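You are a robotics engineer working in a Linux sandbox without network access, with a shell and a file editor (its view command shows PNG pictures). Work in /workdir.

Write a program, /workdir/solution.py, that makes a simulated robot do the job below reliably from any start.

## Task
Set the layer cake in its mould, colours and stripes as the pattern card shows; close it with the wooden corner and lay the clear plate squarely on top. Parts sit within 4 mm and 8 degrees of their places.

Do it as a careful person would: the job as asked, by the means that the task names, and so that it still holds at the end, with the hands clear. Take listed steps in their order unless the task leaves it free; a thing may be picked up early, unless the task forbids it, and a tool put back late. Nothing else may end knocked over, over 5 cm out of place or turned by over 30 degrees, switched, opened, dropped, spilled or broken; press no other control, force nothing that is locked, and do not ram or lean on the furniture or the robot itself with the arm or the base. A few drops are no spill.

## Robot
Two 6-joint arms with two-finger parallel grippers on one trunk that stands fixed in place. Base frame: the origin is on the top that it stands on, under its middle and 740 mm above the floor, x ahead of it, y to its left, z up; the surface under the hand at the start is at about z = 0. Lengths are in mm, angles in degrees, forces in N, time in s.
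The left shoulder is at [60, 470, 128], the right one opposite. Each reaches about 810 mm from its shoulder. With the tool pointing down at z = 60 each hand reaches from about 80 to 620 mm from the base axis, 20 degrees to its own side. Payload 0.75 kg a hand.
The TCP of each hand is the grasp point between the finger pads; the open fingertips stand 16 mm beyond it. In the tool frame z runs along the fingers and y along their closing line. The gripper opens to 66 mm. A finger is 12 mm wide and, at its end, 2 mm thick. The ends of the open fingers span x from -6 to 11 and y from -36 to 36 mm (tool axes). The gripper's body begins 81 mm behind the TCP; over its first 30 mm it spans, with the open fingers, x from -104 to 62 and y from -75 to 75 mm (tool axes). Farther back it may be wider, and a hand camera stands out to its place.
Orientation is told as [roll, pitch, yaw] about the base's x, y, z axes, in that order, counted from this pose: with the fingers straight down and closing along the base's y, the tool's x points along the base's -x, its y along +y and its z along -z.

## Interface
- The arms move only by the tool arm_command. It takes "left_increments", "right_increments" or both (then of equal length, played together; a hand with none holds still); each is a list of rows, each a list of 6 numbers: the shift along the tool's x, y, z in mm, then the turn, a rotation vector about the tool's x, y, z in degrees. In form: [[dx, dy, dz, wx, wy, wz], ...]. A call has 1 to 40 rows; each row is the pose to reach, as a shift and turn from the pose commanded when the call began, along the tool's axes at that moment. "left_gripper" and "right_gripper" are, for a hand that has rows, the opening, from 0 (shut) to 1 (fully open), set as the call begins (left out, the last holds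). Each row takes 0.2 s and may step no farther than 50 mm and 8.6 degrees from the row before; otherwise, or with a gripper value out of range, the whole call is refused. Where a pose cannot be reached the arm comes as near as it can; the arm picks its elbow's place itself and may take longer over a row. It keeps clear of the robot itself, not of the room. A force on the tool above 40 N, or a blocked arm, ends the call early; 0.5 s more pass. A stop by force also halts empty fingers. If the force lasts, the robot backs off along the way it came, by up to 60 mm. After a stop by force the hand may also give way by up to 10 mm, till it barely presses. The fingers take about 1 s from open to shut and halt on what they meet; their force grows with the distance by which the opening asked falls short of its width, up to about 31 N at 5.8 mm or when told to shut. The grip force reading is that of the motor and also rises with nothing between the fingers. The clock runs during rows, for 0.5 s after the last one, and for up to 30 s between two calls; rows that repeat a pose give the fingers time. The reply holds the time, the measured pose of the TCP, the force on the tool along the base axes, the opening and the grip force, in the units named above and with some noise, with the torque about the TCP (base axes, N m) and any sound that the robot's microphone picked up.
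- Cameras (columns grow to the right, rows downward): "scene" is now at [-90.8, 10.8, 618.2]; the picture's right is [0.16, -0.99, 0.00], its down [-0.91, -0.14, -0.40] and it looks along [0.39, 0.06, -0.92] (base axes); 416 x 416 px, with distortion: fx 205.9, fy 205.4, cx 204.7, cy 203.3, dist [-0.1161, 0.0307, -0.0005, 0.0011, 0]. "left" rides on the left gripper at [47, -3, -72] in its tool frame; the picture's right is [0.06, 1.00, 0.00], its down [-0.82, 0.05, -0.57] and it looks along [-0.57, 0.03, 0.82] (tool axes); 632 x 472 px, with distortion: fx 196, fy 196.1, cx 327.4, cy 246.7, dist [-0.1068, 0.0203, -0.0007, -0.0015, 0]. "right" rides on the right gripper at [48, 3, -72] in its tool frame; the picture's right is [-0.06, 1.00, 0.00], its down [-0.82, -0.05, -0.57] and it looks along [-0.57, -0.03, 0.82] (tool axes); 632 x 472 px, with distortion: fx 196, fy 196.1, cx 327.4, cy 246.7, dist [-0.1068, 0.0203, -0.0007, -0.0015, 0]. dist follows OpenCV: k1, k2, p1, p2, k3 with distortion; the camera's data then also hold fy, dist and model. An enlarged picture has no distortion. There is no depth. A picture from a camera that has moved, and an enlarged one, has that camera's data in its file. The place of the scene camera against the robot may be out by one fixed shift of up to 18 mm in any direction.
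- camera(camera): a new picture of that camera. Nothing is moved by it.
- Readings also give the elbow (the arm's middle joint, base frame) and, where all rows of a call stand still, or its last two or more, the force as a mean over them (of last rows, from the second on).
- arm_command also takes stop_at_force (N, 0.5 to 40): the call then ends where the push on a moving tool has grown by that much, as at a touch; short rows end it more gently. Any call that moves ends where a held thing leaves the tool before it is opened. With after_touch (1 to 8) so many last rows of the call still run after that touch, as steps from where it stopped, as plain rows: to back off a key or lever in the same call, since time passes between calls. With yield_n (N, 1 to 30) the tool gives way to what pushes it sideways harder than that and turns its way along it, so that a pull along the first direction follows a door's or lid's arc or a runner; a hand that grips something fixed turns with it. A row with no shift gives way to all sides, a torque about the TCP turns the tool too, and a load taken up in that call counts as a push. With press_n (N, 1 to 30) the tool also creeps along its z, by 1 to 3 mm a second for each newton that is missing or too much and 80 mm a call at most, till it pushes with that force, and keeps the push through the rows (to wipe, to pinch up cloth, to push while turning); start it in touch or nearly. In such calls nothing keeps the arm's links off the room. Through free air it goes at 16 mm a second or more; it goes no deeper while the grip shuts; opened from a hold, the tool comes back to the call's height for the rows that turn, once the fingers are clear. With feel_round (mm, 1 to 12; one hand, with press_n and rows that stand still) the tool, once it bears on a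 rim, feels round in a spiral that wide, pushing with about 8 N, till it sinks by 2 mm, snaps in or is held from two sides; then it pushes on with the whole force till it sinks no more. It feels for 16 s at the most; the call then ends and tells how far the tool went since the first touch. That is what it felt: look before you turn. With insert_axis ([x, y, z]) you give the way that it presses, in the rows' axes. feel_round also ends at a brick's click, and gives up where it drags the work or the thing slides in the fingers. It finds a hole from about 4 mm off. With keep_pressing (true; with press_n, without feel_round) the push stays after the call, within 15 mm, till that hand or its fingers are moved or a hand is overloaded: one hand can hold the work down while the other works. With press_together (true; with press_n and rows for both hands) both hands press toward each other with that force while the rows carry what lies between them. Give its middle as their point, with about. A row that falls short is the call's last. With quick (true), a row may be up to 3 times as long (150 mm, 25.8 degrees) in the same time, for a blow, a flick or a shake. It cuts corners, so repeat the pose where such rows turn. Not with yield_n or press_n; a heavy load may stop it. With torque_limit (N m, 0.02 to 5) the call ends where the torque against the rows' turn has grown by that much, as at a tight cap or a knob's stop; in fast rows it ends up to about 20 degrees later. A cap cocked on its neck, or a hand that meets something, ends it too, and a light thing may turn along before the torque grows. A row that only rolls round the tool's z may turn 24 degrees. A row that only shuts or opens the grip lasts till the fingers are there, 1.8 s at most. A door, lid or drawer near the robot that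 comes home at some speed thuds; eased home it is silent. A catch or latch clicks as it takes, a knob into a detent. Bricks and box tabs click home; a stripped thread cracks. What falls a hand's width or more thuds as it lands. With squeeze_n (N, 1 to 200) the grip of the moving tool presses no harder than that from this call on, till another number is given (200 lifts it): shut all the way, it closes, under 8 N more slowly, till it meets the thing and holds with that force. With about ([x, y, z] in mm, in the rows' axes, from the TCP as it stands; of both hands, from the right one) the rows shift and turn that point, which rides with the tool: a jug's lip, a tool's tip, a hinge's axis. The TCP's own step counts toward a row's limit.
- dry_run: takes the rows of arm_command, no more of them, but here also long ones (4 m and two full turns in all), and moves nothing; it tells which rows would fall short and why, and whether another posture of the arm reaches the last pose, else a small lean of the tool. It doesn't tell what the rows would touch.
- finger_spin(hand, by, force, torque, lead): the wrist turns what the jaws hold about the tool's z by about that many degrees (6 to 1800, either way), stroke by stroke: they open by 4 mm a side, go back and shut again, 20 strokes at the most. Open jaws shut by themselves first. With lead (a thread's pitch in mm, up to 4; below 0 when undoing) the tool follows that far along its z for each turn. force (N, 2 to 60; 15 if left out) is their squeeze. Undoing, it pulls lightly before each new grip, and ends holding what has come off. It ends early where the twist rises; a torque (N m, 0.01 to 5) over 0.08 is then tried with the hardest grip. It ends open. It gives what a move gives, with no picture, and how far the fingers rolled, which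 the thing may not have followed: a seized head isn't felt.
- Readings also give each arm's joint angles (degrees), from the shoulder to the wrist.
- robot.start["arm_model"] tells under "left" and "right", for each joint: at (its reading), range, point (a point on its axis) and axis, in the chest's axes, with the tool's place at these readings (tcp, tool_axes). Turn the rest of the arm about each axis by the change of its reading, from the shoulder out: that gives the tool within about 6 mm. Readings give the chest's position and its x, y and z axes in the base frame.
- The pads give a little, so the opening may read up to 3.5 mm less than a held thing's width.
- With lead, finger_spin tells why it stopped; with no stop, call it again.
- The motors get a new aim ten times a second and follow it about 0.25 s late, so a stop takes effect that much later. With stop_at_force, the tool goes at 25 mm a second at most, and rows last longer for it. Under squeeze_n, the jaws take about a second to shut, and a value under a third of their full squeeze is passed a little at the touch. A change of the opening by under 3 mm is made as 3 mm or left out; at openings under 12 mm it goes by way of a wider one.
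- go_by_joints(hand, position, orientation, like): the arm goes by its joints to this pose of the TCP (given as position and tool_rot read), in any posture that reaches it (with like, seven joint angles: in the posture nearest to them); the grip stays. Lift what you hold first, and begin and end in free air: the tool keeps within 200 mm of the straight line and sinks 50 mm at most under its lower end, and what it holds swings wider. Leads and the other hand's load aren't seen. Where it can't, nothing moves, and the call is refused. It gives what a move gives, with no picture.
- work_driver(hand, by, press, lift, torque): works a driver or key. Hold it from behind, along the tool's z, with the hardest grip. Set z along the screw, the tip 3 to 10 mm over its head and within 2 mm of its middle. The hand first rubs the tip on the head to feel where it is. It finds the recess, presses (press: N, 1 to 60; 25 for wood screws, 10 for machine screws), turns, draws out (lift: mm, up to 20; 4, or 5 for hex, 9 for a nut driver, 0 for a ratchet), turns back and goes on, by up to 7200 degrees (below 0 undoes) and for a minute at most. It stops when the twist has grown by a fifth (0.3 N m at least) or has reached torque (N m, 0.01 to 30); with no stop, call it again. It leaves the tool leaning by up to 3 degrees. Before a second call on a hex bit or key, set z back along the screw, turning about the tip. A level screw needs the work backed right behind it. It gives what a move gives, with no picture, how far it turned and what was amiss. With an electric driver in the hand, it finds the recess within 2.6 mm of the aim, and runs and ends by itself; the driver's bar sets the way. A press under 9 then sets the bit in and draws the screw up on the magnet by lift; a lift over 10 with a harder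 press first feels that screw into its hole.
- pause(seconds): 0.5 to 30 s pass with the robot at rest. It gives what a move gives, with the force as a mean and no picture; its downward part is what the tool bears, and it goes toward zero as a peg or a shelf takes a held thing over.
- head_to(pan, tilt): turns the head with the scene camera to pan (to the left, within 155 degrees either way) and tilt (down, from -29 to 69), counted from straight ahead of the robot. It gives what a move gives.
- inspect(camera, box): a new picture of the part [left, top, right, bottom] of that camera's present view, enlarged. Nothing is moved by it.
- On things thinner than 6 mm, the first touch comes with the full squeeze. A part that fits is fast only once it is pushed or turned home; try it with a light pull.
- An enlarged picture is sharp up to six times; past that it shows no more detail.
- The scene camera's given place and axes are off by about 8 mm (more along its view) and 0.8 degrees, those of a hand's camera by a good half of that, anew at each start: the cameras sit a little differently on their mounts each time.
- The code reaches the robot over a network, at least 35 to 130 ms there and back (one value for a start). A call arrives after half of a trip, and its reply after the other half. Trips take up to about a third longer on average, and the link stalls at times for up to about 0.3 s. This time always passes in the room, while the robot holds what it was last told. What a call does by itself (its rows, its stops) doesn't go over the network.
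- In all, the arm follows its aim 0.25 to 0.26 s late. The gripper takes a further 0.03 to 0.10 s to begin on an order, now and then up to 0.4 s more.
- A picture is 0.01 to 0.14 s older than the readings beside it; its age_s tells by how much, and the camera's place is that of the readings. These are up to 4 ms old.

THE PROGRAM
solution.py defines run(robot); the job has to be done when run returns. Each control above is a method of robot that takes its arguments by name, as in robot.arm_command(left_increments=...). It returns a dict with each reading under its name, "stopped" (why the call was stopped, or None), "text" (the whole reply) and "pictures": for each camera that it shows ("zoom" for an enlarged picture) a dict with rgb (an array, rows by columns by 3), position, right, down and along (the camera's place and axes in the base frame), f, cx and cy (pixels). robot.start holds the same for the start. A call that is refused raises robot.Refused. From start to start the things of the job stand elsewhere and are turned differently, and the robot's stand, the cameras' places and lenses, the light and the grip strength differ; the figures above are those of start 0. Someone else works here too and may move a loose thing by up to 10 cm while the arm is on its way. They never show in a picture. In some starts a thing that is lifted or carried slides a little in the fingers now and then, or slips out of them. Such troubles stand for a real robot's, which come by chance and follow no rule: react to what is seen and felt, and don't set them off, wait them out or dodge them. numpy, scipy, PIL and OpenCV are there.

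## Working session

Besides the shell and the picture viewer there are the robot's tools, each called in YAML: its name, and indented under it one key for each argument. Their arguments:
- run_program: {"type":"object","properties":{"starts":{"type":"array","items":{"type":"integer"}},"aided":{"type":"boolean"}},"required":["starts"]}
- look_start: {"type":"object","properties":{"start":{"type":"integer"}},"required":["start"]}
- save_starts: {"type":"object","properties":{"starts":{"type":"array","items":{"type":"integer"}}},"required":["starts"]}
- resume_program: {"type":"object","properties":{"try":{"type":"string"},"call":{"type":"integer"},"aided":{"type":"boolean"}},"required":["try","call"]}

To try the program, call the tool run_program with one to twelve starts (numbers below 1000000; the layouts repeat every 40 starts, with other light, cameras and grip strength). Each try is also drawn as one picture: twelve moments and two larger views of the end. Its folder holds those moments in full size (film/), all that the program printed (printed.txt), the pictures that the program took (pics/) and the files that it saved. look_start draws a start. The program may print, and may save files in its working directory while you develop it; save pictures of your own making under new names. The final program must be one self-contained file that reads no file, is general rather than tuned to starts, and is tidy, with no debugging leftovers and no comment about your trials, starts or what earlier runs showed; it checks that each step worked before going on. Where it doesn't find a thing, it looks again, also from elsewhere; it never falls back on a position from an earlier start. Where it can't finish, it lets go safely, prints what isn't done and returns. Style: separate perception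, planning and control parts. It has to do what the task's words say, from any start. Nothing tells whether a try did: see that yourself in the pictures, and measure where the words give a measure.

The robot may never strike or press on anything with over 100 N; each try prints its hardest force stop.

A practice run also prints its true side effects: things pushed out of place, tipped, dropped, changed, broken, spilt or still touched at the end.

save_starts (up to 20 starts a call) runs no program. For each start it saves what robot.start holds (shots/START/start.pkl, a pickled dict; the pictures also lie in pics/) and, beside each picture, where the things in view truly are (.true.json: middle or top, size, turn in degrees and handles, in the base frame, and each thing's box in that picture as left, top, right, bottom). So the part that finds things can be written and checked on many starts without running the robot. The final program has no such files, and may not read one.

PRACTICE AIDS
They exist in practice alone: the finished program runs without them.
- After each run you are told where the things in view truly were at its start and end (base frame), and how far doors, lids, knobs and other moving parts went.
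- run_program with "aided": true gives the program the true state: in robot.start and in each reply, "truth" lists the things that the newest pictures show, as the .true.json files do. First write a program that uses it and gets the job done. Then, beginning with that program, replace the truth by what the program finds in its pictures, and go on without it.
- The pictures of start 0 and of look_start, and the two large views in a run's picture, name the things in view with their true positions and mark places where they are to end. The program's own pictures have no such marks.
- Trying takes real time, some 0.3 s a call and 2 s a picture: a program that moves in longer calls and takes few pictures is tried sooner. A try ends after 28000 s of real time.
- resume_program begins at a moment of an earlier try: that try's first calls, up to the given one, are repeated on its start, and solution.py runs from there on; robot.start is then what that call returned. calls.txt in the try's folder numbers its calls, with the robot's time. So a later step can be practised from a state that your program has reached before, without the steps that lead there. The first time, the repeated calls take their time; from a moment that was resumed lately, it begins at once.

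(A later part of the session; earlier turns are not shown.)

```bash
cd /workdir && wc -l src/*.py dev/*.py && cat src/10_geometry.py src/20_things.py src/30_fit.py
```

```text
   136 src/10_geometry.py
    23 src/20_things.py
   304 src/30_fit.py
    83 src/40_models.py
   256 src/50_survey.py
   206 src/55_eyes.py
   172 src/60_plan.py
   174 src/70_arm.py
   243 src/80_job.py
    11 dev/a2.py
    24 dev/a3.py
    22 dev/a4.py
     9 dev/a5.py
    14 dev/a6.py
    22 dev/a7.py
    36 dev/base0.py
   143 dev/debug.py
    17 dev/e1.py
    27 dev/e2.py
    28 dev/e3.py
    28 dev/e4.py
     4 dev/ed.py
    22 dev/kin.py
    74 dev/lib.py
    37 dev/m1.py
    38 dev/m2.py
    48 dev/m3.py
    66 dev/meas.py
    12 dev/mont.py
    26 dev/t10.py
    17 dev/t2.py
    16 dev/t3.py
    16 dev/t4.py
    19 dev/t5.py
    10 dev/t6.py
     6 dev/t7.py
    22 dev/t8.py
    12 dev/t9.py
    18 dev/t_fing.py
     8 dev/t_masks.py
    13 dev/t_plan.py
    14 dev/t_survey.py
    33 dev/x1.py
    20 dev/x2.py
  2529 total
import copy
from collections import namedtuple
from itertools import product

import numpy as np
import cv2
from scipy.ndimage import gaussian_filter1d
from scipy.optimize import linear_sum_assignment
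from scipy.spatial import ConvexHull
from scipy.spatial.transform import Rotation

# ----------------------------------------------------------------------------------------------
# Geometry: poses are 4 x 4 matrices, lengths are in mm, angles in degrees
# ----------------------------------------------------------------------------------------------

RAD = np.pi / 180
DOWN = np.diag([-1.0, 1.0, -1.0, 1.0])


def shift(x=0.0, y=0.0, z=0.0):
    pose = np.eye(4)
    pose[:3, 3] = x, y, z
    return pose


def turn(x=0.0, y=0.0, z=0.0):
    pose = np.eye(4)
    pose[:3, :3] = Rotation.from_rotvec([x, y, z], degrees=True).as_matrix()
    return pose


def flat(x, y, z, yaw):
    return shift(x, y, z) @ turn(z=yaw)


def inv(pose):
    return np.linalg.inv(pose)


def apply(pose, points):
    return np.asarray(points, float) @ pose[:3, :3].T + pose[:3, 3]


def nudged(pose, step):
    """The pose shifted by step[:3] and turned about its own origin by step[3:], in outer axes."""
    out = turn(*step[3:]) @ pose
    out[:3, 3] = pose[:3, 3] + step[:3]
    return out


def step_between(a, b):
    """The step with nudged(a, step) == b."""
    spin = Rotation.from_matrix(b[:3, :3] @ a[:3, :3].T).as_rotvec(degrees=True)
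    return np.r_[b[:3, 3] - a[:3, 3], spin]


def yaw_of(pose):
    return np.degrees(np.arctan2(pose[1, 0] - pose[0, 1], pose[0, 0] + pose[1, 1]))


def lean_of(pose):
    return np.degrees(np.arccos(min(1.0, abs(pose[2, 2]))))


def wrap(angle, period=360.0):
    return (angle + period / 2) % period - period / 2


def norm(vector):
    return float(np.linalg.norm(vector))



def skew(vector):
    x, y, z = vector
    return np.array([[0.0, -z, y], [z, 0.0, -x], [-y, x, 0.0]])


def lever(arm):
    """Turns a step about one point into the same step about the point that lies arm from it."""
    matrix = np.eye(6)
    matrix[:3, 3:] = -skew(arm) * RAD
    return matrix


class Trouble(Exception):
    """A step didn't work; the message tells how."""


class Chain:
    """The kinematics of an arm, from the model that the robot gives."""

    def __init__(self, model, chest):
        self.turning = [k for k, (low, high) in enumerate(model["range"]) if high > low]
        self.rest, self.limits, points, axes = (np.array(model[key], float)[self.turning]
                                                for key in ("at", "range", "point", "axis"))
        self.points = points + chest
        self.axes = axes / np.linalg.norm(axes, axis=1, keepdims=True)
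        self.skews = np.array([skew(axis) for axis in self.axes])
        self.tool = shift(*np.add(model["tcp"], chest))
        self.tool[:3, :3] = Rotation.from_matrix(np.array(model["tool_axes"]).T).as_matrix()
        self.length = norm(self.points[2] - self.points[1]) + norm(self.points[4] - self.points[2])
        self.wrist_length = norm(self.tool[:3, 3] - self.points[4])

    def forward(self, joints):
        """The tool's pose, and its step for a degree of each joint."""
        angles = ((joints - self.rest) * RAD)[:, None, None]
        spins = np.eye(3) + np.sin(angles) * self.skews + (1 - np.cos(angles)) * self.skews @ self.skews
        pose, axes, points = np.eye(4), np.empty((6, 3)), np.empty((6, 3))
        for k, (spin, point) in enumerate(zip(spins, self.points)):
            axes[k], points[k] = pose[:3, :3] @ self.axes[k], pose[:3, :3] @ point + pose[:3, 3]
            pose[:3, 3] = points[k] - pose[:3, :3] @ spin @ point
            pose[:3, :3] = pose[:3, :3] @ spin
        pose = pose @ self.tool
        return pose, np.vstack([np.cross(axes, pose[:3, 3] - points).T * RAD, axes.T])

    def solve(self, pose, seed=None):
        """The joint angles for a pose of the tool, or None."""
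        joints = np.array(self.rest if seed is None else seed)
        for _ in range(25):
            now, jacobian = self.forward(joints)
            miss = step_between(now, pose)
            if np.abs(miss).max() < 0.002:
                return wrap(joints)
            change = np.linalg.solve(jacobian.T @ jacobian + 1e-4 * np.eye(6), jacobian.T @ miss)
            change[:5] /= max(1.0, np.abs(change[:5]).max() / 20)
            joints = joints + change
        return None

    def room(self, joints):
        """How many degrees the joints are clear of their limits."""
        return float(min((joints - self.limits[:, 0]).min(), (self.limits[:, 1] - joints).min()))

    def radius(self, pose):
        """The tool's level distance from the shoulder."""
        return norm((pose[:3, 3] - self.points[1])[:2])

# ----------------------------------------------------------------------------------------------
# The things of the job. The mould's axes: x toward its back wall, y toward its left wall.
# ----------------------------------------------------------------------------------------------

BLOCK, BLOCK_HEIGHT = 27.0, 40.0
STRIPE_FROM, STRIPE_TO = 3.24, 7.02     # the cream layers, from a block's middle
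RESTS = [np.eye(4)] + [shift(z=BLOCK / 2) @ turn(*over) @ shift(z=-BLOCK_HEIGHT / 2)
                       for over in ((0, 90), (90, 0))]  # a block upright, and on either kind of side
TRAY_TOP = 7.0
SLAB_HALF, SLAB_FOOT, FLOOR = 89.7, 4.5, 26.0
WALL_INSIDE, WALL_OUTSIDE, WALL_END, WALL_TOP = 56.2, 71.9, 73.4, 52.0
LEG_LENGTH, LEG_WIDTH, LEG_HEIGHT = 111.0, 17.9, 26.0
HOLE_ALONG, HOLE_RADIUS = 88.3, 3.7     # from the wooden corner's inner angle
CORNER_SEAT = shift(-55.5, -55.5, FLOOR)  # the wooden corner's pose in the closed mould
PIN_ALONG, PIN_OUT, PIN_TOP = 32.6, 64.2, 47.0
PLATE_HALF, PLATE_THICKNESS = 57.5, 4.0
KNOB_RADIUS, KNOB_TOP = 9.0, 29.0
OPENING = 66.0
CELLS = list(product(range(4), repeat=2))  # (row from the back, column from the left)

TABLE, WHITE, WOOD, CREAM, BLACK = (74, 122, 119), (195, 195, 190), (196, 155, 95), (220, 205, 152), (38, 40, 40)
CAKE = {"red": (168, 56, 53), "orange": (203, 117, 47), "green": (75, 135, 52), "purple": (92, 62, 135)}

# ----------------------------------------------------------------------------------------------
# Perception, part 1: shapes, and fitting their edges to a picture
# ----------------------------------------------------------------------------------------------

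class Solid:
    """A convex piece of a thing. Its paint is a colour, or a function of points on it."""

    def __init__(self, corners, paint):
        self.corners = np.array(corners, float)
        self.planes = np.unique(ConvexHull(self.corners).equations.round(5), axis=0)
        self.paint = paint


def box_corners(low, high):
    return [(x, y, z) for x in (low[0], high[0]) for y in (low[1], high[1]) for z in (low[2], high[2])]


def outline(ring, bottom, top):
    """The edges of an upright prism."""
    edges = []
    for a, b in zip(ring, ring[1:] + ring[:1]):
        edges += [((*a, top), (*b, top)), ((*a, bottom), (*b, bottom)), ((*a, bottom), (*a, top))]
    return edges


def square(half_x, half_y):
    return [(-half_x, -half_y), (half_x, -half_y), (half_x, half_y), (-half_x, half_y)]


def circle(radius, count, middle=(0.0, 0.0)):
    angles = np.arange(count) * 2 * np.pi / count
    return [(middle[0] + radius * np.cos(angle), middle[1] + radius * np.sin(angle)) for angle in angles]


class Body:
    """A rigid thing: its solids, the edges to be looked for, and its pose as far as it is known."""

    def __init__(self, pose, solids, edges=(), colour=None):
        self.pose = pose
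        self.colour = colour
        self.solids = solids
        self.edges = np.array(edges, float).reshape(-1, 2, 3)
        self.match = 0.0
        self.seen = 0

    @property
    def place(self):
        return self.pose[:3, 3]

    def corners(self):
        return apply(self.pose, np.vstack([solid.corners for solid in self.solids]))

    @property
    def middle(self):
        return self.corners().mean(0)

    @property
    def level(self):
        return self.corners()[:, 2].min()

    def distance(self, points):
        """How near the nearest of the points comes, at the least."""
        local = apply(inv(self.pose), points)
        return min((local @ solid.planes[:, :3].T + solid.planes[:, 3]).max(1).min() for solid in self.solids)


def share_met(bodies):
    """The share of all their expected edges that the latest fit has found."""
    return sum(body.seen * body.match for body in bodies) / max(30.0, sum(body.seen for body in bodies))


def camera_pose(picture):
    pose = shift(*picture["position"])
    axes = np.array([picture["right"], picture["down"], picture["along"]]).T
    pose[:3, :3] = Rotation.from_matrix(axes).as_matrix()
    return pose


def opponent(rgb):
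    """Colour as (half the brightness, red against green, yellow against blue)."""
    return np.asarray(rgb, np.float32) @ np.float32([[0.17, 0.7, 0.35], [0.17, -0.7, 0.35], [0.17, 0, -0.7]])


class View:
    """A picture without distortion; read is where its camera is said to be, pose where it is."""

    def __init__(self, picture, gain=1.0):
        self.rgb = picture["rgb"].astype(np.float32) * np.float32(gain)
        self.colour = opponent(self.rgb)
        self.size = np.array(self.rgb.shape[1::-1])
        self.f = picture["f"]
        self.centre = np.array([picture["cx"], picture["cy"]])
        self.read = camera_pose(picture)
        self.pose = self.read.copy()
        self.doubt = self.held = None
        self.riders = {}

    def carry(self, body):
        """Notes a body that rides with the camera and may hide others."""
        self.riders[body] = inv(self.pose) @ body.pose

    def carried(self):
        for body, relative in self.riders.items():
            body.pose = self.pose @ relative
        return list(self.riders)

    def around(self, points, margin):
        """The part of the view that holds the points and a margin of so many pixels."""
        pixels = self.project(points)
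        left, top = np.clip(pixels.min(0) - margin, 0, self.size - 8).astype(int)
        right, bottom = np.clip(pixels.max(0) + margin, (left + 8, top + 8), self.size).astype(int)
        part = copy.copy(self)
        part.window = np.s_[top:bottom, left:right]
        part.rgb, part.colour = self.rgb[part.window], self.colour[part.window]
        part.size, part.centre = np.array([right - left, bottom - top]), self.centre - (left, top)
        return part

    def scale(self, point):
        """Pixels to a millimetre at that point."""
        return self.f / apply(inv(self.pose), point)[2]

    def project(self, points):
        local = apply(inv(self.pose), points)
        return local[..., :2] / np.maximum(local[..., 2:], 1e-3) * self.f + self.centre

    def rays(self, pixels):
        pixels = np.asarray(pixels, float)
        local = np.concatenate([(pixels - self.centre) / self.f, np.ones_like(pixels[..., :1])], -1)
        return local @ self.pose[:3, :3].T

    def on_level(self, pixels, z):
        rays = self.rays(pixels)
        return self.pose[:3, 3] + rays * (z - self.pose[2, 3]) / rays[..., 2:]

    def inside(self, pixels, margin=0.0):
        return ((pixels >= margin) & (pixels <= self.size - 1 - margin)).all(-1)

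    def pick(self, image, pixels):
        """Values of an image at pixels given as rows by columns by 2."""
        return cv2.remap(image, pixels.astype(np.float32), None, cv2.INTER_LINEAR, borderMode=cv2.BORDER_REPLICATE)


def render(view, bodies, pixels):
    """What each pixel should show: depth, colour and the number of the body (-1: the table)."""
    rays = view.rays(pixels)
    depth = np.full(len(rays), np.inf)
    colour = np.tile(np.array(TABLE, float), (len(rays), 1))
    owner = np.full(len(rays), -1)
    for number, body in enumerate(bodies):
        origin = apply(inv(body.pose), view.pose[:3, 3])
        for solid in body.solids:
            outer = view.project(apply(body.pose, solid.corners))
            near = np.flatnonzero(((pixels >= outer.min(0)) & (pixels <= outer.max(0))).all(1))
            if not near.size:
                continue
            local = rays[near] @ body.pose[:3, :3]
            slope = local @ solid.planes[:, :3].T
            slope[slope == 0] = 1e-12
            reach = -(solid.planes[:, :3] @ origin + solid.planes[:, 3]) / slope
            entering = np.where(slope < 0, reach, -np.inf)
            first = entering.max(1)
            hit = (first > 0) & (first < np.where(slope > 0, reach, np.inf).min(1)) & (first < depth[near])
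            upward = solid.planes[entering[hit].argmax(1), :3] @ body.pose[2, :3]
            paint = solid.paint(origin + local[hit] * first[hit, None]) if callable(solid.paint) else solid.paint
            depth[near[hit]] = first[hit]
            colour[near[hit]] = np.asarray(paint) * (0.62 + 0.38 * upward[:, None])
            owner[near[hit]] = number
    return depth, colour, owner


class Marks:
    """Points on the visible edges of bodies, each with the change of colour expected across it."""

    def __init__(self, view, bodies, others=(), spacing=6.0):
        owner, local, along = [], [], []
        for number, body in enumerate(bodies):
            ends = view.project(apply(body.pose, body.edges))
            for (a, b), length in zip(body.edges, np.linalg.norm(ends[:, 1] - ends[:, 0], axis=1)):
                count = int(np.clip(length / spacing, 1, 60))
                local.append(a + np.outer((np.arange(count) + 0.5) / count, b - a))
                along.append(np.tile((b - a) / norm(b - a), (count, 1)))
                owner += [number] * count
        self.bodies = bodies
        self.owner, self.local, self.along = np.array(owner), np.vstack(local), np.vstack(along)
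        self.change = np.zeros_like(self.local)
        self.keep(view.inside(self.locate(view)[1], 4))
        points, pixels, normals = self.locate(view)
        across = np.array([-3.0, -1.0, 1.0, 3.0])
        probes = (pixels[:, None] + across[:, None] * normals[:, None]).reshape(-1, 2)
        everything = [*bodies, *others, *view.carried()]
        depth, colour, owner = render(view, everything, probes)
        depth, colour, owner = depth.reshape(-1, 4), opponent(colour).reshape(-1, 4, 3), owner.reshape(-1, 4)
        own_depth = apply(inv(view.pose), points)[:, 2]
        slack = 0.4 + 2.5 * own_depth / view.f
        in_front = depth[:, 1:3] < (own_depth - slack)[:, None]
        mine = owner[:, 1:3] == self.owner[:, None]
        hidden = in_front.all(1) | (in_front & ~mine).any(1) | ~mine.any(1)
        clean = np.abs(colour[:, [0, 3]] - colour[:, [1, 2]]).max((1, 2)) < 6
        self.change = colour[:, 2] - colour[:, 1]
        self.keep(~hidden & clean & (np.linalg.norm(self.change, axis=1) > 12))

    def keep(self, chosen):
        self.owner, self.local = self.owner[chosen], self.local[chosen]
        self.along, self.change = self.along[chosen], self.change[chosen]

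    def locate(self, view):
        """The marks in space and in the picture, and the picture's normals to their edges."""
        poses = np.array([body.pose for body in self.bodies])[self.owner]
        points = np.einsum("nij,nj->ni", poses[:, :3, :3], self.local) + poses[:, :3, 3]
        pixels = view.project(points)
        tangent = view.project(points + 0.05 * np.einsum("nij,nj->ni", poses[:, :3, :3], self.along)) - pixels
        tangent /= np.linalg.norm(tangent, axis=1, keepdims=True) + 1e-12
        return points, pixels, tangent[:, ::-1] * [-1, 1]

    def measure(self, view, reach):
        """Where the picture has each edge, within reach pixels, and how clearly (0 to 1)."""
        _, pixels, normals = self.locate(view)
        offsets = np.arange(-reach - 4, reach + 4.1, 0.5)
        line = pixels[:, None] + offsets[:, None] * normals[:, None]
        tangent = (normals[:, ::-1] * [1, -1])[:, None]
        profile = sum(view.pick(view.colour, line + k * tangent) for k in (-1.5, 0, 1.5)) / 3
        contrast = np.linalg.norm(self.change, axis=1)
        signal = np.einsum("nsc,nc->ns", profile, self.change / contrast[:, None])
        slope = gaussian_filter1d(signal, 2.0, axis=1, order=1) * 7 / contrast[:, None]
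        peaks = (slope >= np.roll(slope, 1, 1)) & (slope > np.roll(slope, -1, 1)) & (np.abs(offsets) <= reach)
        worth = np.minimum(slope, 0.9) * (1 - 0.5 * (offsets / reach) ** 2) * peaks
        best = np.clip(worth.argmax(1), 1, len(offsets) - 2)
        rows = np.arange(len(best))
        before, top, after = slope[rows, best - 1], slope[rows, best], slope[rows, best + 1]
        offset = offsets[best] + 0.25 * (before - after) / np.minimum(before - 2 * top + after, -1e-6)
        clear = (worth[rows, best] > 0) * np.clip((top - 0.15) / 0.3, 0, 1) * np.minimum(contrast / 40, 1)
        return pixels + np.clip(offset, -reach, reach)[:, None] * normals, normals, clear


def fit(view, play, camera_play=0.0, others=(), reaches=(8, 5, 3, 2.5), edge_doubt=1.0):
    """Moves the camera and the bodies, the keys of play, so that their edges meet the picture's.

    Each play is the doubt of a pose beforehand: three shifts and three turns, zero where fixed.
    Each body's match becomes the share of its expected edges that were found.
    """
    bodies = list(play)
    doubt = np.concatenate([np.broadcast_to(p, 6) for p in [camera_play, *play.values()]]).astype(float)
    starts = [thing.pose.copy() for thing in [view, *bodies]]
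    state = np.zeros(len(doubt))
    for body in bodies:
        body.match, body.seen = 0.0, 0
    for reach in reaches:
        marks = Marks(view, bodies, others)
        if len(marks.owner) < 6:
            return
        found, normals, clear = marks.measure(view, reach)
        rows = np.arange(len(found))
        for scale in (reach / 2, reach / 3, reach / 4):
            points, pixels, _ = marks.locate(view)
            miss = ((found - pixels) * normals).sum(1)
            local = apply(inv(view.pose), points)
            pull = np.c_[normals, -(normals * local[:, :2]).sum(1) / local[:, 2]] * view.f / local[:, 2:]
            pull = pull @ view.pose[:3, :3].T
            pivots = np.array([body.place for body in bodies])[marks.owner]
            jacobian = np.zeros((len(rows), len(bodies) + 1, 6))
            jacobian[:, 0] = -np.c_[pull, np.cross(points - view.pose[:3, 3], pull) * RAD]
            jacobian[rows, marks.owner + 1] = np.c_[pull, np.cross(points - pivots, pull) * RAD]
            jacobian = jacobian.reshape(len(rows), -1) * doubt
            weight = clear / (1 + (miss / scale) ** 2) ** 2 / edge_doubt ** 2
            information = jacobian.T @ (jacobian * weight[:, None]) + np.eye(len(doubt))
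            state += np.linalg.solve(information, jacobian.T @ (weight * miss) - state)
            for thing, start, step in zip([view, *bodies], starts, (state * doubt).reshape(-1, 6)):
                thing.pose = nudged(start, step)
    view.doubt = np.linalg.inv(information)[:6, :6] * np.outer(doubt[:6], doubt[:6])
    met = (np.abs(((found - marks.locate(view)[1]) * normals).sum(1)) < 1.2) & (clear > 0.1)
    boldness = np.minimum(np.linalg.norm(marks.change, axis=1) / 45, 1) ** 2
    for number, body in enumerate(bodies):
        body.seen = float(boldness[marks.owner == number].sum())
        body.match = float((met * boldness)[marks.owner == number].sum() / max(body.seen, 1))


def search(view, bodies, span, yaws=(0.0,), others=(), cells=12):
    """The level motion of the bodies, all together, that best lays their edges on the picture's.

    It tries shifts of up to span and the given turns, and returns (score from 0 to 1, motion).
    """
    marks = Marks(view, bodies, others)
    if len(marks.owner) < 6:
        return 0.0, np.eye(4)
    marks.keep(np.linspace(0, len(marks.owner) - 1, min(len(marks.owner), 220)).astype(int))
    points, _, normals = marks.locate(view)
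    middle = points.mean(0)
    pitch = span / cells
    blur = max(1.0, 0.7 * pitch * view.scale(middle))
    view = view.around(points, 2 * span * view.scale(middle) + 30)
    smooth = cv2.GaussianBlur(view.colour, (0, 0), blur)
    grid = np.mgrid[-cells:cells + 1, -cells:cells + 1, 0:1].reshape(3, -1).T * pitch
    change = marks.change / (marks.change ** 2).sum(1, keepdims=True)
    best = (-1.0, None)
    for yaw in yaws:
        spin = shift(*middle) @ turn(z=yaw) @ shift(*-middle)
        pixels = view.project(apply(spin, points)[None] + grid[:, None])
        rise = view.pick(smooth, pixels + blur * normals) - view.pick(smooth, pixels - blur * normals)
        score = (np.clip((rise * change).sum(2) / 0.45, -0.5, 1) * view.inside(pixels)).mean(1)
        if score.max() > best[0]:
            best = float(score.max()), shift(*grid[score.argmax()]) @ spin
    return best
```

```bash
cd /workdir && cat src/40_models.py src/50_survey.py
```

```text
def block_body(pose, colour, stretch=(1, 1, 1)):
    """A block stands on its origin; its stripes run along its x. A grip changes its shape by stretch."""
    half = BLOCK / 2

    def paint(points):
        across = np.abs(points[:, 1:2]) / stretch[1]
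        return np.where((across > STRIPE_FROM) & (across < STRIPE_TO), CREAM, CAKE[colour])

    def stretched(points):
        return (np.array(points) - (0, 0, BLOCK_HEIGHT / 2)) * stretch + (0, 0, BLOCK_HEIGHT / 2)

    edges = outline(square(half, half), 0, BLOCK_HEIGHT)
    for y in (-STRIPE_TO, -STRIPE_FROM, STRIPE_FROM, STRIPE_TO):
        path = [(-half, y, 0), (-half, y, BLOCK_HEIGHT), (half, y, BLOCK_HEIGHT), (half, y, 0)]
        edges += zip(path, path[1:])
    corners = box_corners((-half, -half, 0), (half, half, BLOCK_HEIGHT))
    return Body(pose, [Solid(stretched(corners), paint)], stretched(edges), colour)


def as_gripped(thing, hold, gap):
    """How a thing looks that lies in the fingers as hold tells: cake is squashed between them."""
    if not thing.colour:
        return thing
    squash = min(1.0, (gap + 0.55) / BLOCK)
    return block_body(thing.pose, thing.colour, np.where(np.abs(hold[1, :3]) > 0.7, squash, 1.0))


def mould_body(pose):
    inner, outer, end = WALL_INSIDE, WALL_OUTSIDE, -WALL_END
    solids = [Solid(box_corners((-SLAB_HALF, -SLAB_HALF, SLAB_FOOT), (SLAB_HALF, SLAB_HALF, FLOOR)), WHITE),
              Solid(box_corners((inner, end, FLOOR), (outer, outer, WALL_TOP)), WOOD),
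              Solid(box_corners((end, inner, FLOOR), (outer, outer, WALL_TOP)), WOOD)]
    ring = [(inner, inner), (inner, end), (outer, end), (outer, outer), (end, outer), (end, inner)]
    edges = outline(ring, FLOOR, WALL_TOP) + outline(square(SLAB_HALF, SLAB_HALF), SLAB_FOOT, FLOOR - 0.3)
    return Body(pose, solids, edges)


def corner_body(pose):
    """The wooden corner has its origin at the foot of its inner angle and its legs along x and y."""
    out, end = -LEG_WIDTH, LEG_LENGTH
    holes = np.array([(HOLE_ALONG, out / 2), (out / 2, HOLE_ALONG)])

    def paint(points):
        in_hole = np.linalg.norm(points[:, None, :2] - holes, axis=2).min(1, keepdims=True) < HOLE_RADIUS
        return np.where(in_hole, 0.35, 1.0) * WOOD

    solids = [Solid(box_corners((out, out, 0), (end, 0, LEG_HEIGHT)), paint),
              Solid(box_corners((out, out, 0), (0, end, LEG_HEIGHT)), paint)]
    edges = outline([(0, 0), (end, 0), (end, out), (out, out), (out, end), (0, end)], 0, LEG_HEIGHT)
    for hole in holes:
        edges += outline(circle(HOLE_RADIUS, 20, hole), 0, LEG_HEIGHT)[::3]
    return Body(pose, solids, edges)


def fingers_body(pose, gap):
    """The fingers have the tool's axes and their origin midway between their tips."""
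    solids, edges = [], []
    for side in (-1, 1):
        def point(near, outer, back):
            x = 5 + 0.2 * back if near else -5 - 0.367 * back
            return x, side * (gap / 2 + (1.65 + 0.435 * back if outer else 0.1 * back)), -back

        solids.append(Solid([point(n, o, b) for n in (0, 1) for o in (0, 1) for b in (0, 60)], BLACK))
        knuckle = [(x, side * (gap / 2 + y), z) for x, z in ((-30, -50), (14, -50), (25, -58), (25, -80), (-30, -80))
                   for y in (6, 23)]
        solids.append(Solid(knuckle, BLACK))
        edges += [(point(1, 1, 0), point(1, 1, 25)), (point(1, 0, 0), point(0, 0, 0)),
                  (point(0, 0, 0), point(0, 0, 30)), (point(1, 0, 0), point(1, 1, 0))]
    return Body(pose, solids, edges)


def plate_body(pose):
    """The clear plate shows little but its knob; the origin is in the middle of its underside."""
    ring = circle(KNOB_RADIUS, 24)
    corners = [(*point, z) for point in ring for z in (PLATE_THICKNESS, KNOB_TOP)]
    return Body(pose, [Solid(corners, BLACK)], outline(ring, PLATE_THICKNESS, KNOB_TOP))


def trays_under(blocks):
    """The pieces of white tray on which some of the blocks stand."""
    piece = Solid(box_corners((-60, -60, 0), (60, 60, TRAY_TOP - 0.5)), WHITE)
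    return [Body(shift(*block.middle[:2], 0), [piece]) for block in blocks if abs(block.level - TRAY_TOP) < 3.5]


# ----------------------------------------------------------------------------------------------
# Perception, part 2: finding the things in a picture
# ----------------------------------------------------------------------------------------------

def stitched(tiles):
    """One picture out of enlarged parts of the same view."""
    f = min(tile["f"] for tile in tiles)
    centres = np.array([(tile["cx"], tile["cy"]) for tile in tiles])
    scales = np.array([[f / tile["f"]] for tile in tiles])
    low = (-centres * scales).min(0)
    size = (((np.array(tiles[0]["rgb"].shape[1::-1]) - 1 - centres) * scales).max(0) - low).astype(int)
    total = np.zeros((size[1], size[0], 4), np.float32)
    for tile, centre, scale in zip(tiles, centres, scales[:, 0]):
        layers = np.dstack([tile["rgb"], np.ones(tile["rgb"].shape[:2])]).astype(np.float32)
        total += cv2.warpAffine(layers, np.c_[np.eye(2) * scale, -centre * scale - low], tuple(size))
    return dict(tiles[0], rgb=total[..., :3] / np.maximum(total[..., 3:], 1e-3), f=f, cx=-low[0], cy=-low[1])


def white_gain(rgb):
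    """The gains that give the brightest pale parts of a picture the colour WHITE."""
    smooth = cv2.blur(rgb.astype(np.float32), (5, 5)).reshape(-1, 3)
    pale = smooth.min(1)
    return np.array(WHITE) / np.median(smooth[pale >= np.percentile(pale, 96)], axis=0)


def nearest_colours(view, colours):
    """For each named colour, the pixels that are nearest to one of its shades, whatever their brightness."""
    smooth = cv2.GaussianBlur(view.rgb, (0, 0), 0.7) + 1
    hue = smooth / smooth.sum(2, keepdims=True)
    distances = [np.min([((hue - np.float32(rgb) / sum(rgb)) ** 2).sum(2) for rgb in shades], axis=0)
                 for shades in colours.values()]
    nearest, brightness = np.argmin(distances, axis=0), smooth.max(2)
    masks = {name: (nearest == number) & (brightness > 25) for number, name in enumerate(colours)}
    return dict(masks, black=brightness < 62)


def colour_masks(view):
    colours = dict(CAKE, wood=WOOD, cream=CREAM, table=TABLE, white=WHITE)
    return nearest_colours(view, {name: [rgb] for name, rgb in colours.items()})


def cake_masks(view):
    """As colour_masks, but a pixel that is more cake than cream counts as cake."""
    colours = {name: [rgb, 0.75 * np.array(rgb) + 0.25 * np.array(CREAM)] for name, rgb in CAKE.items()}
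    return nearest_colours(view, dict(colours, cream=[CREAM], table=[TABLE], white=[WHITE]))


def blobs(mask, close=1, erode=1):
    """The pixels of each patch of a mask, the largest first, with gaps closed and threads removed."""
    mask = cv2.morphologyEx(mask.astype(np.uint8), cv2.MORPH_CLOSE, np.ones((close, close)))
    mask = cv2.morphologyEx(mask, cv2.MORPH_OPEN, np.ones((erode, erode)))
    _, labels, stats, _ = cv2.connectedComponentsWithStats(mask)
    patches = []
    for label in 1 + np.argsort(-stats[1:, 4]):
        left, top, width, height, area = stats[label]
        if area >= 40:
            patches.append(np.argwhere(labels[top:top + height, left:left + width] == label)[:, ::-1] + (left, top))
    return patches


def patch_size(view, patch, level):
    """The middle of a patch on a level, and the side in mm of a square as large."""
    middle = view.on_level(patch.mean(0), level)
    return middle, np.sqrt(len(patch)) / view.scale(middle)


def fit_alone(view, body, others=()):
    """Fits a thing that lies flat, in a view whose distance from it is a little uncertain."""
    level = body.place[2]
    fit(view, {body: (5, 5, 6, 0, 0, 5)}, others=others, reaches=(4, 3, 2.5))
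    body.pose[:3, 3] = view.on_level(view.project(body.place), level)
    return body


def stamp(view, votes, block, span):
    """Shifts a block by up to span to where its coloured layers best agree with the votes; tells how well.

    A pixel's vote is 1 for the block's colour, -1 against it and 0 where something else is known to be.
    """
    part = view.around(block.corners(), 4)
    pixels = np.mgrid[:part.size[1], :part.size[0]][::-1].reshape(2, -1).T
    _, colour, owner = (layer.reshape(*part.size[::-1], -1) for layer in render(part, [block], pixels))
    covered = owner[..., 0] == 0
    coloured = covered & (np.abs(colour / colour.sum(2, keepdims=True) - np.divide(CREAM, sum(CREAM))).max(2) > 0.01)
    plain = cv2.dilate(covered.astype(np.uint8), np.ones((7, 7))).astype(bool) & ~coloured
    weights = (coloured / max(coloured.sum(), 1) - plain / max(plain.sum(), 1)).astype(np.float32)
    wider = view.around(block.corners(), 4 + span * view.scale(block.place))
    votes = votes[wider.window]
    scores = cv2.matchTemplate(votes, weights, cv2.TM_CCORR)
    scores /= np.maximum(cv2.matchTemplate(np.abs(votes), np.abs(weights), cv2.TM_CCORR), 1.3)
    _, score, _, offset = cv2.minMaxLoc(scores)
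    block.pose[:3, 3] = view.on_level(view.project(block.place) + offset - (wider.centre - part.centre), block.place[2])
    return score


def stamp_block(view, votes, colour, foot, span):
    """The block near that foot point that explains the votes best, upright if that will do; and how well."""
    best = (0.0, None)
    for rest in RESTS:
        for yaw in range(0, 180, 10):
            guess = block_body(flat(*foot, yaw) @ rest, colour)
            best = max(best, (stamp(view, votes, guess, span), guess), key=lambda entry: entry[0])
        if best[0] > 0.7:
            break
    return best


def votes_from(view, mask, bodies):
    """1 on the mask and -1 beside it, but 0 on the bodies."""
    votes = np.where(mask, 1, -1).astype(np.float32)
    for body in bodies:
        for solid in body.solids:
            hull = cv2.convexHull(view.project(apply(body.pose, solid.corners)).round().astype(np.int32))
            cv2.fillConvexPoly(votes, hull, 0)
            cv2.polylines(votes, [hull], True, 0, 2)
    return votes


def follow(view, bodies):
    """The level motion that the bodies have made all together, or None if they aren't to be seen."""
    pose = view.pose
    for span, yaws in ((10, (0,)), (110, np.arange(-30, 31, 3))):
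        view.pose = inv(search(view, bodies, span, yaws, cells=int(3 + span / 3))[1]) @ pose
        fit(view, dict.fromkeys(bodies, 0.0), (6, 6, 2, 0, 0, 3))
        motion, view.pose = pose @ inv(view.pose), pose
        if share_met(bodies) > 0.55:
            return shift(z=-motion[2, 3]) @ motion
    return None


def read_card(masks):
    """The pattern as rows from the back, of cells from the left: (colour, stripes run left to right)."""
    patches = blobs(np.any([masks[name] for name in [*CAKE, "cream"]], axis=0), close=5, erode=15)
    if not patches or len(patches[0]) < 8000:
        return None
    patch = patches[0]
    corners = [patch[(patch @ way).argmax()] for way in ((-1, -1), (1, -1), (1, 1), (-1, 1))]
    warp = cv2.getPerspectiveTransform(np.float32(corners), np.float32([(0, 0), (160, 0), (160, 160), (0, 160)]))
    upright = {name: cv2.warpPerspective(masks[name].astype(np.float32), warp, (160, 160)) for name in CAKE}
    pattern = []
    for top in range(0, 160, 40):
        pattern.append([])
        for left in range(0, 160, 40):
            cells = {name: image[top + 6:top + 34, left + 6:left + 34] for name, image in upright.items()}
            colour = max(cells, key=lambda name: cells[name].mean())
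            across, along = cells[colour].mean(1).std(), cells[colour].mean(0).std()
            if cells[colour].mean() < 0.3 or max(across, along) < 2 * min(across, along):
                return None
            pattern[-1].append((colour, bool(across > along)))
    return pattern


def find_angle(view, masks, make, chord, level, clear_of=None):
    """A thing whose wood is L-shaped; midway between the ends of the L, its own x and y are chord."""
    found = []
    for patch in blobs(masks["wood"], erode=5):
        points = view.on_level(patch, level)[:, :2]
        along = points @ np.linalg.eigh(np.cov(points.T))[1][:, 1]
        first, last = points[along.argmin()], points[along.argmax()]
        middle = (first + last) / 2
        if not 150 < norm(last - first) < 250 or clear_of and norm(middle - clear_of.place[:2]) < 40:
            continue
        heading = np.degrees(np.arctan2(*(last - first)[::-1])) + 45
        guesses = [make(flat(*middle, 0, heading + half) @ shift(-chord, -chord)) for half in (0, 180)]
        for guess in guesses:
            guess.pose = search(view, [guess], 16, np.arange(-12, 13, 2), cells=8)[1] @ guess.pose
            found.append(fit_alone(view, guess))
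    return max((body for body in found if body.match > 0.7), key=lambda body: body.match, default=None)


def find_mould(view, masks):
    return find_angle(view, masks, mould_body, (WALL_OUTSIDE - WALL_END) / 2, WALL_TOP - 10)


def find_corner(view, masks, mould):
    return find_angle(view, masks, corner_body, (LEG_LENGTH - LEG_WIDTH) / 2, LEG_HEIGHT - 10, mould)


def find_knob(view, masks):
    found = []
    for patch in blobs(masks["black"], erode=3):
        middle, size = patch_size(view, patch, 16.0)
        if 13 < size < 27 and middle[0] < 450:
            found.append(fit_alone(view, plate_body(shift(*middle[:2], 0))))
    return max((body for body in found if body.match > 0.6), key=lambda body: body.match, default=None)


def plate_turn(view, plate, others):
    """By how much the plate's pose has to turn to lie on the pale square round its knob, and how clear that is."""
    reach = int(1.5 * PLATE_HALF) + 6
    grid = np.mgrid[-reach:reach + 1, -reach:reach + 1].T
    pixels = view.project(apply(plate.pose, np.dstack([grid, np.full(grid.shape[:2], PLATE_THICKNESS)])))
    rgb = view.pick(cv2.GaussianBlur(view.rgb, (0, 0), 0.8), pixels) + 1
    pale = cv2.GaussianBlur(rgb.min(2) / rgb.max(2), (0, 0), 0.8)
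    behind = render(view, [*others, *view.carried()], pixels.reshape(-1, 2))[1].reshape(rgb.shape).astype(np.float32)
    even = cv2.morphologyEx(behind, cv2.MORPH_GRADIENT, np.ones((7, 7))).max(2) < 5
    usable = (even & (behind.min(2) < 0.8 * behind.max(2)) & (rgb.max(2) > 60) & view.inside(pixels, 3)).astype(np.float32)
    yaws = np.arange(-45, 45, 0.5)
    way = np.exp(1j * RAD * (yaws[:, None, None] + np.arange(0, 360, 90)[:, None]))
    along = 1j * np.arange(-48, 49, 2)

    def sample(image, out):
        points = (way * (out + along)).reshape(len(yaws), -1)
        return view.pick(image, np.dstack([points.real, points.imag]) + reach).reshape(len(yaws), 4, -1)

    sides = [(np.clip((sample(pale, out - 1.5) - sample(pale, out + 1.5)) / 0.06, -1, 1) * sample(usable, out)).mean(2)
             for out in PLATE_HALF + np.arange(-3, 3.1, 0.5)]
    scores = np.max(sides, axis=0).mean(1)
    global DBG; DBG = np.argmax(sides, axis=0)[scores.argmax()] / 2 - 3, np.max(sides, axis=0)[scores.argmax()], np.where(np.abs(wrap(yaws - yaws[scores.argmax()], 90)) > 8, scores, 0).max()
    return yaws[scores.argmax()], scores.max() - np.median(scores)


def level_under(view, masks, scene, pixel):
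    """The height of what a block seen at that pixel rests on: the cake, the mould, a tray or the table."""
    on_floor = view.on_level(pixel, FLOOR + BLOCK / 2)
    if any(block.distance([on_floor]) < 4 for block in scene.cake.values()):
        return FLOOR + BLOCK_HEIGHT
    if np.abs(apply(inv(scene.mould.pose), on_floor)[:2]).max() < SLAB_HALF:
        return FLOOR
    around = view.around([view.on_level(pixel, TRAY_TOP)], 30 * view.scale(on_floor))
    white, table = (masks[name][around.window].sum() for name in ("white", "table"))
    return TRAY_TOP if white > 0.7 * table else 0.0


def find_blocks(view, scene):
    """The blocks that the scene doesn't know of. A patch that shows several gives them up one by one."""
    masks, blocks = cake_masks(view), []
    for colour in CAKE:
        votes = votes_from(view, masks[colour], scene.things() + blocks)
        patches = blobs(votes > 0, close=7, erode=7)
        while patches:
            patch = patches.pop()
            level = level_under(view, masks, scene, patch.mean(0))
            middle, size = patch_size(view, patch, level + BLOCK_HEIGHT / 2)
            if not 16 < size < 90 or middle[0] > 480:
                continue
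            score, block = stamp_block(view, votes, colour, (*middle[:2], level), max(16, 1.5 * size - 45))
            others = scene.things() + blocks
            if score > 0.55 and fit_alone(view, block, trays_under([block]) + others).match > 0.45:
                blocks.append(block)
                votes = votes_from(view, masks[colour], others + [block])
                rest = np.zeros(votes.shape, bool)
                rest[patch[:, 1], patch[:, 0]] = True
                patches += blobs(votes_from(view, rest, [block]) > 0, erode=7)
    return blocks


def find_backdrop(view, masks):
    """Points along the foot of the cards and the wall behind the job."""
    patch = blobs(masks["white"], erode=9)[0]
    lowest = np.zeros(view.size[0])
    np.maximum.at(lowest, patch[:, 0], patch[:, 1])
    columns = np.flatnonzero(lowest)[::8]
    return view.on_level(np.c_[columns, lowest[columns]], 0.0)
```

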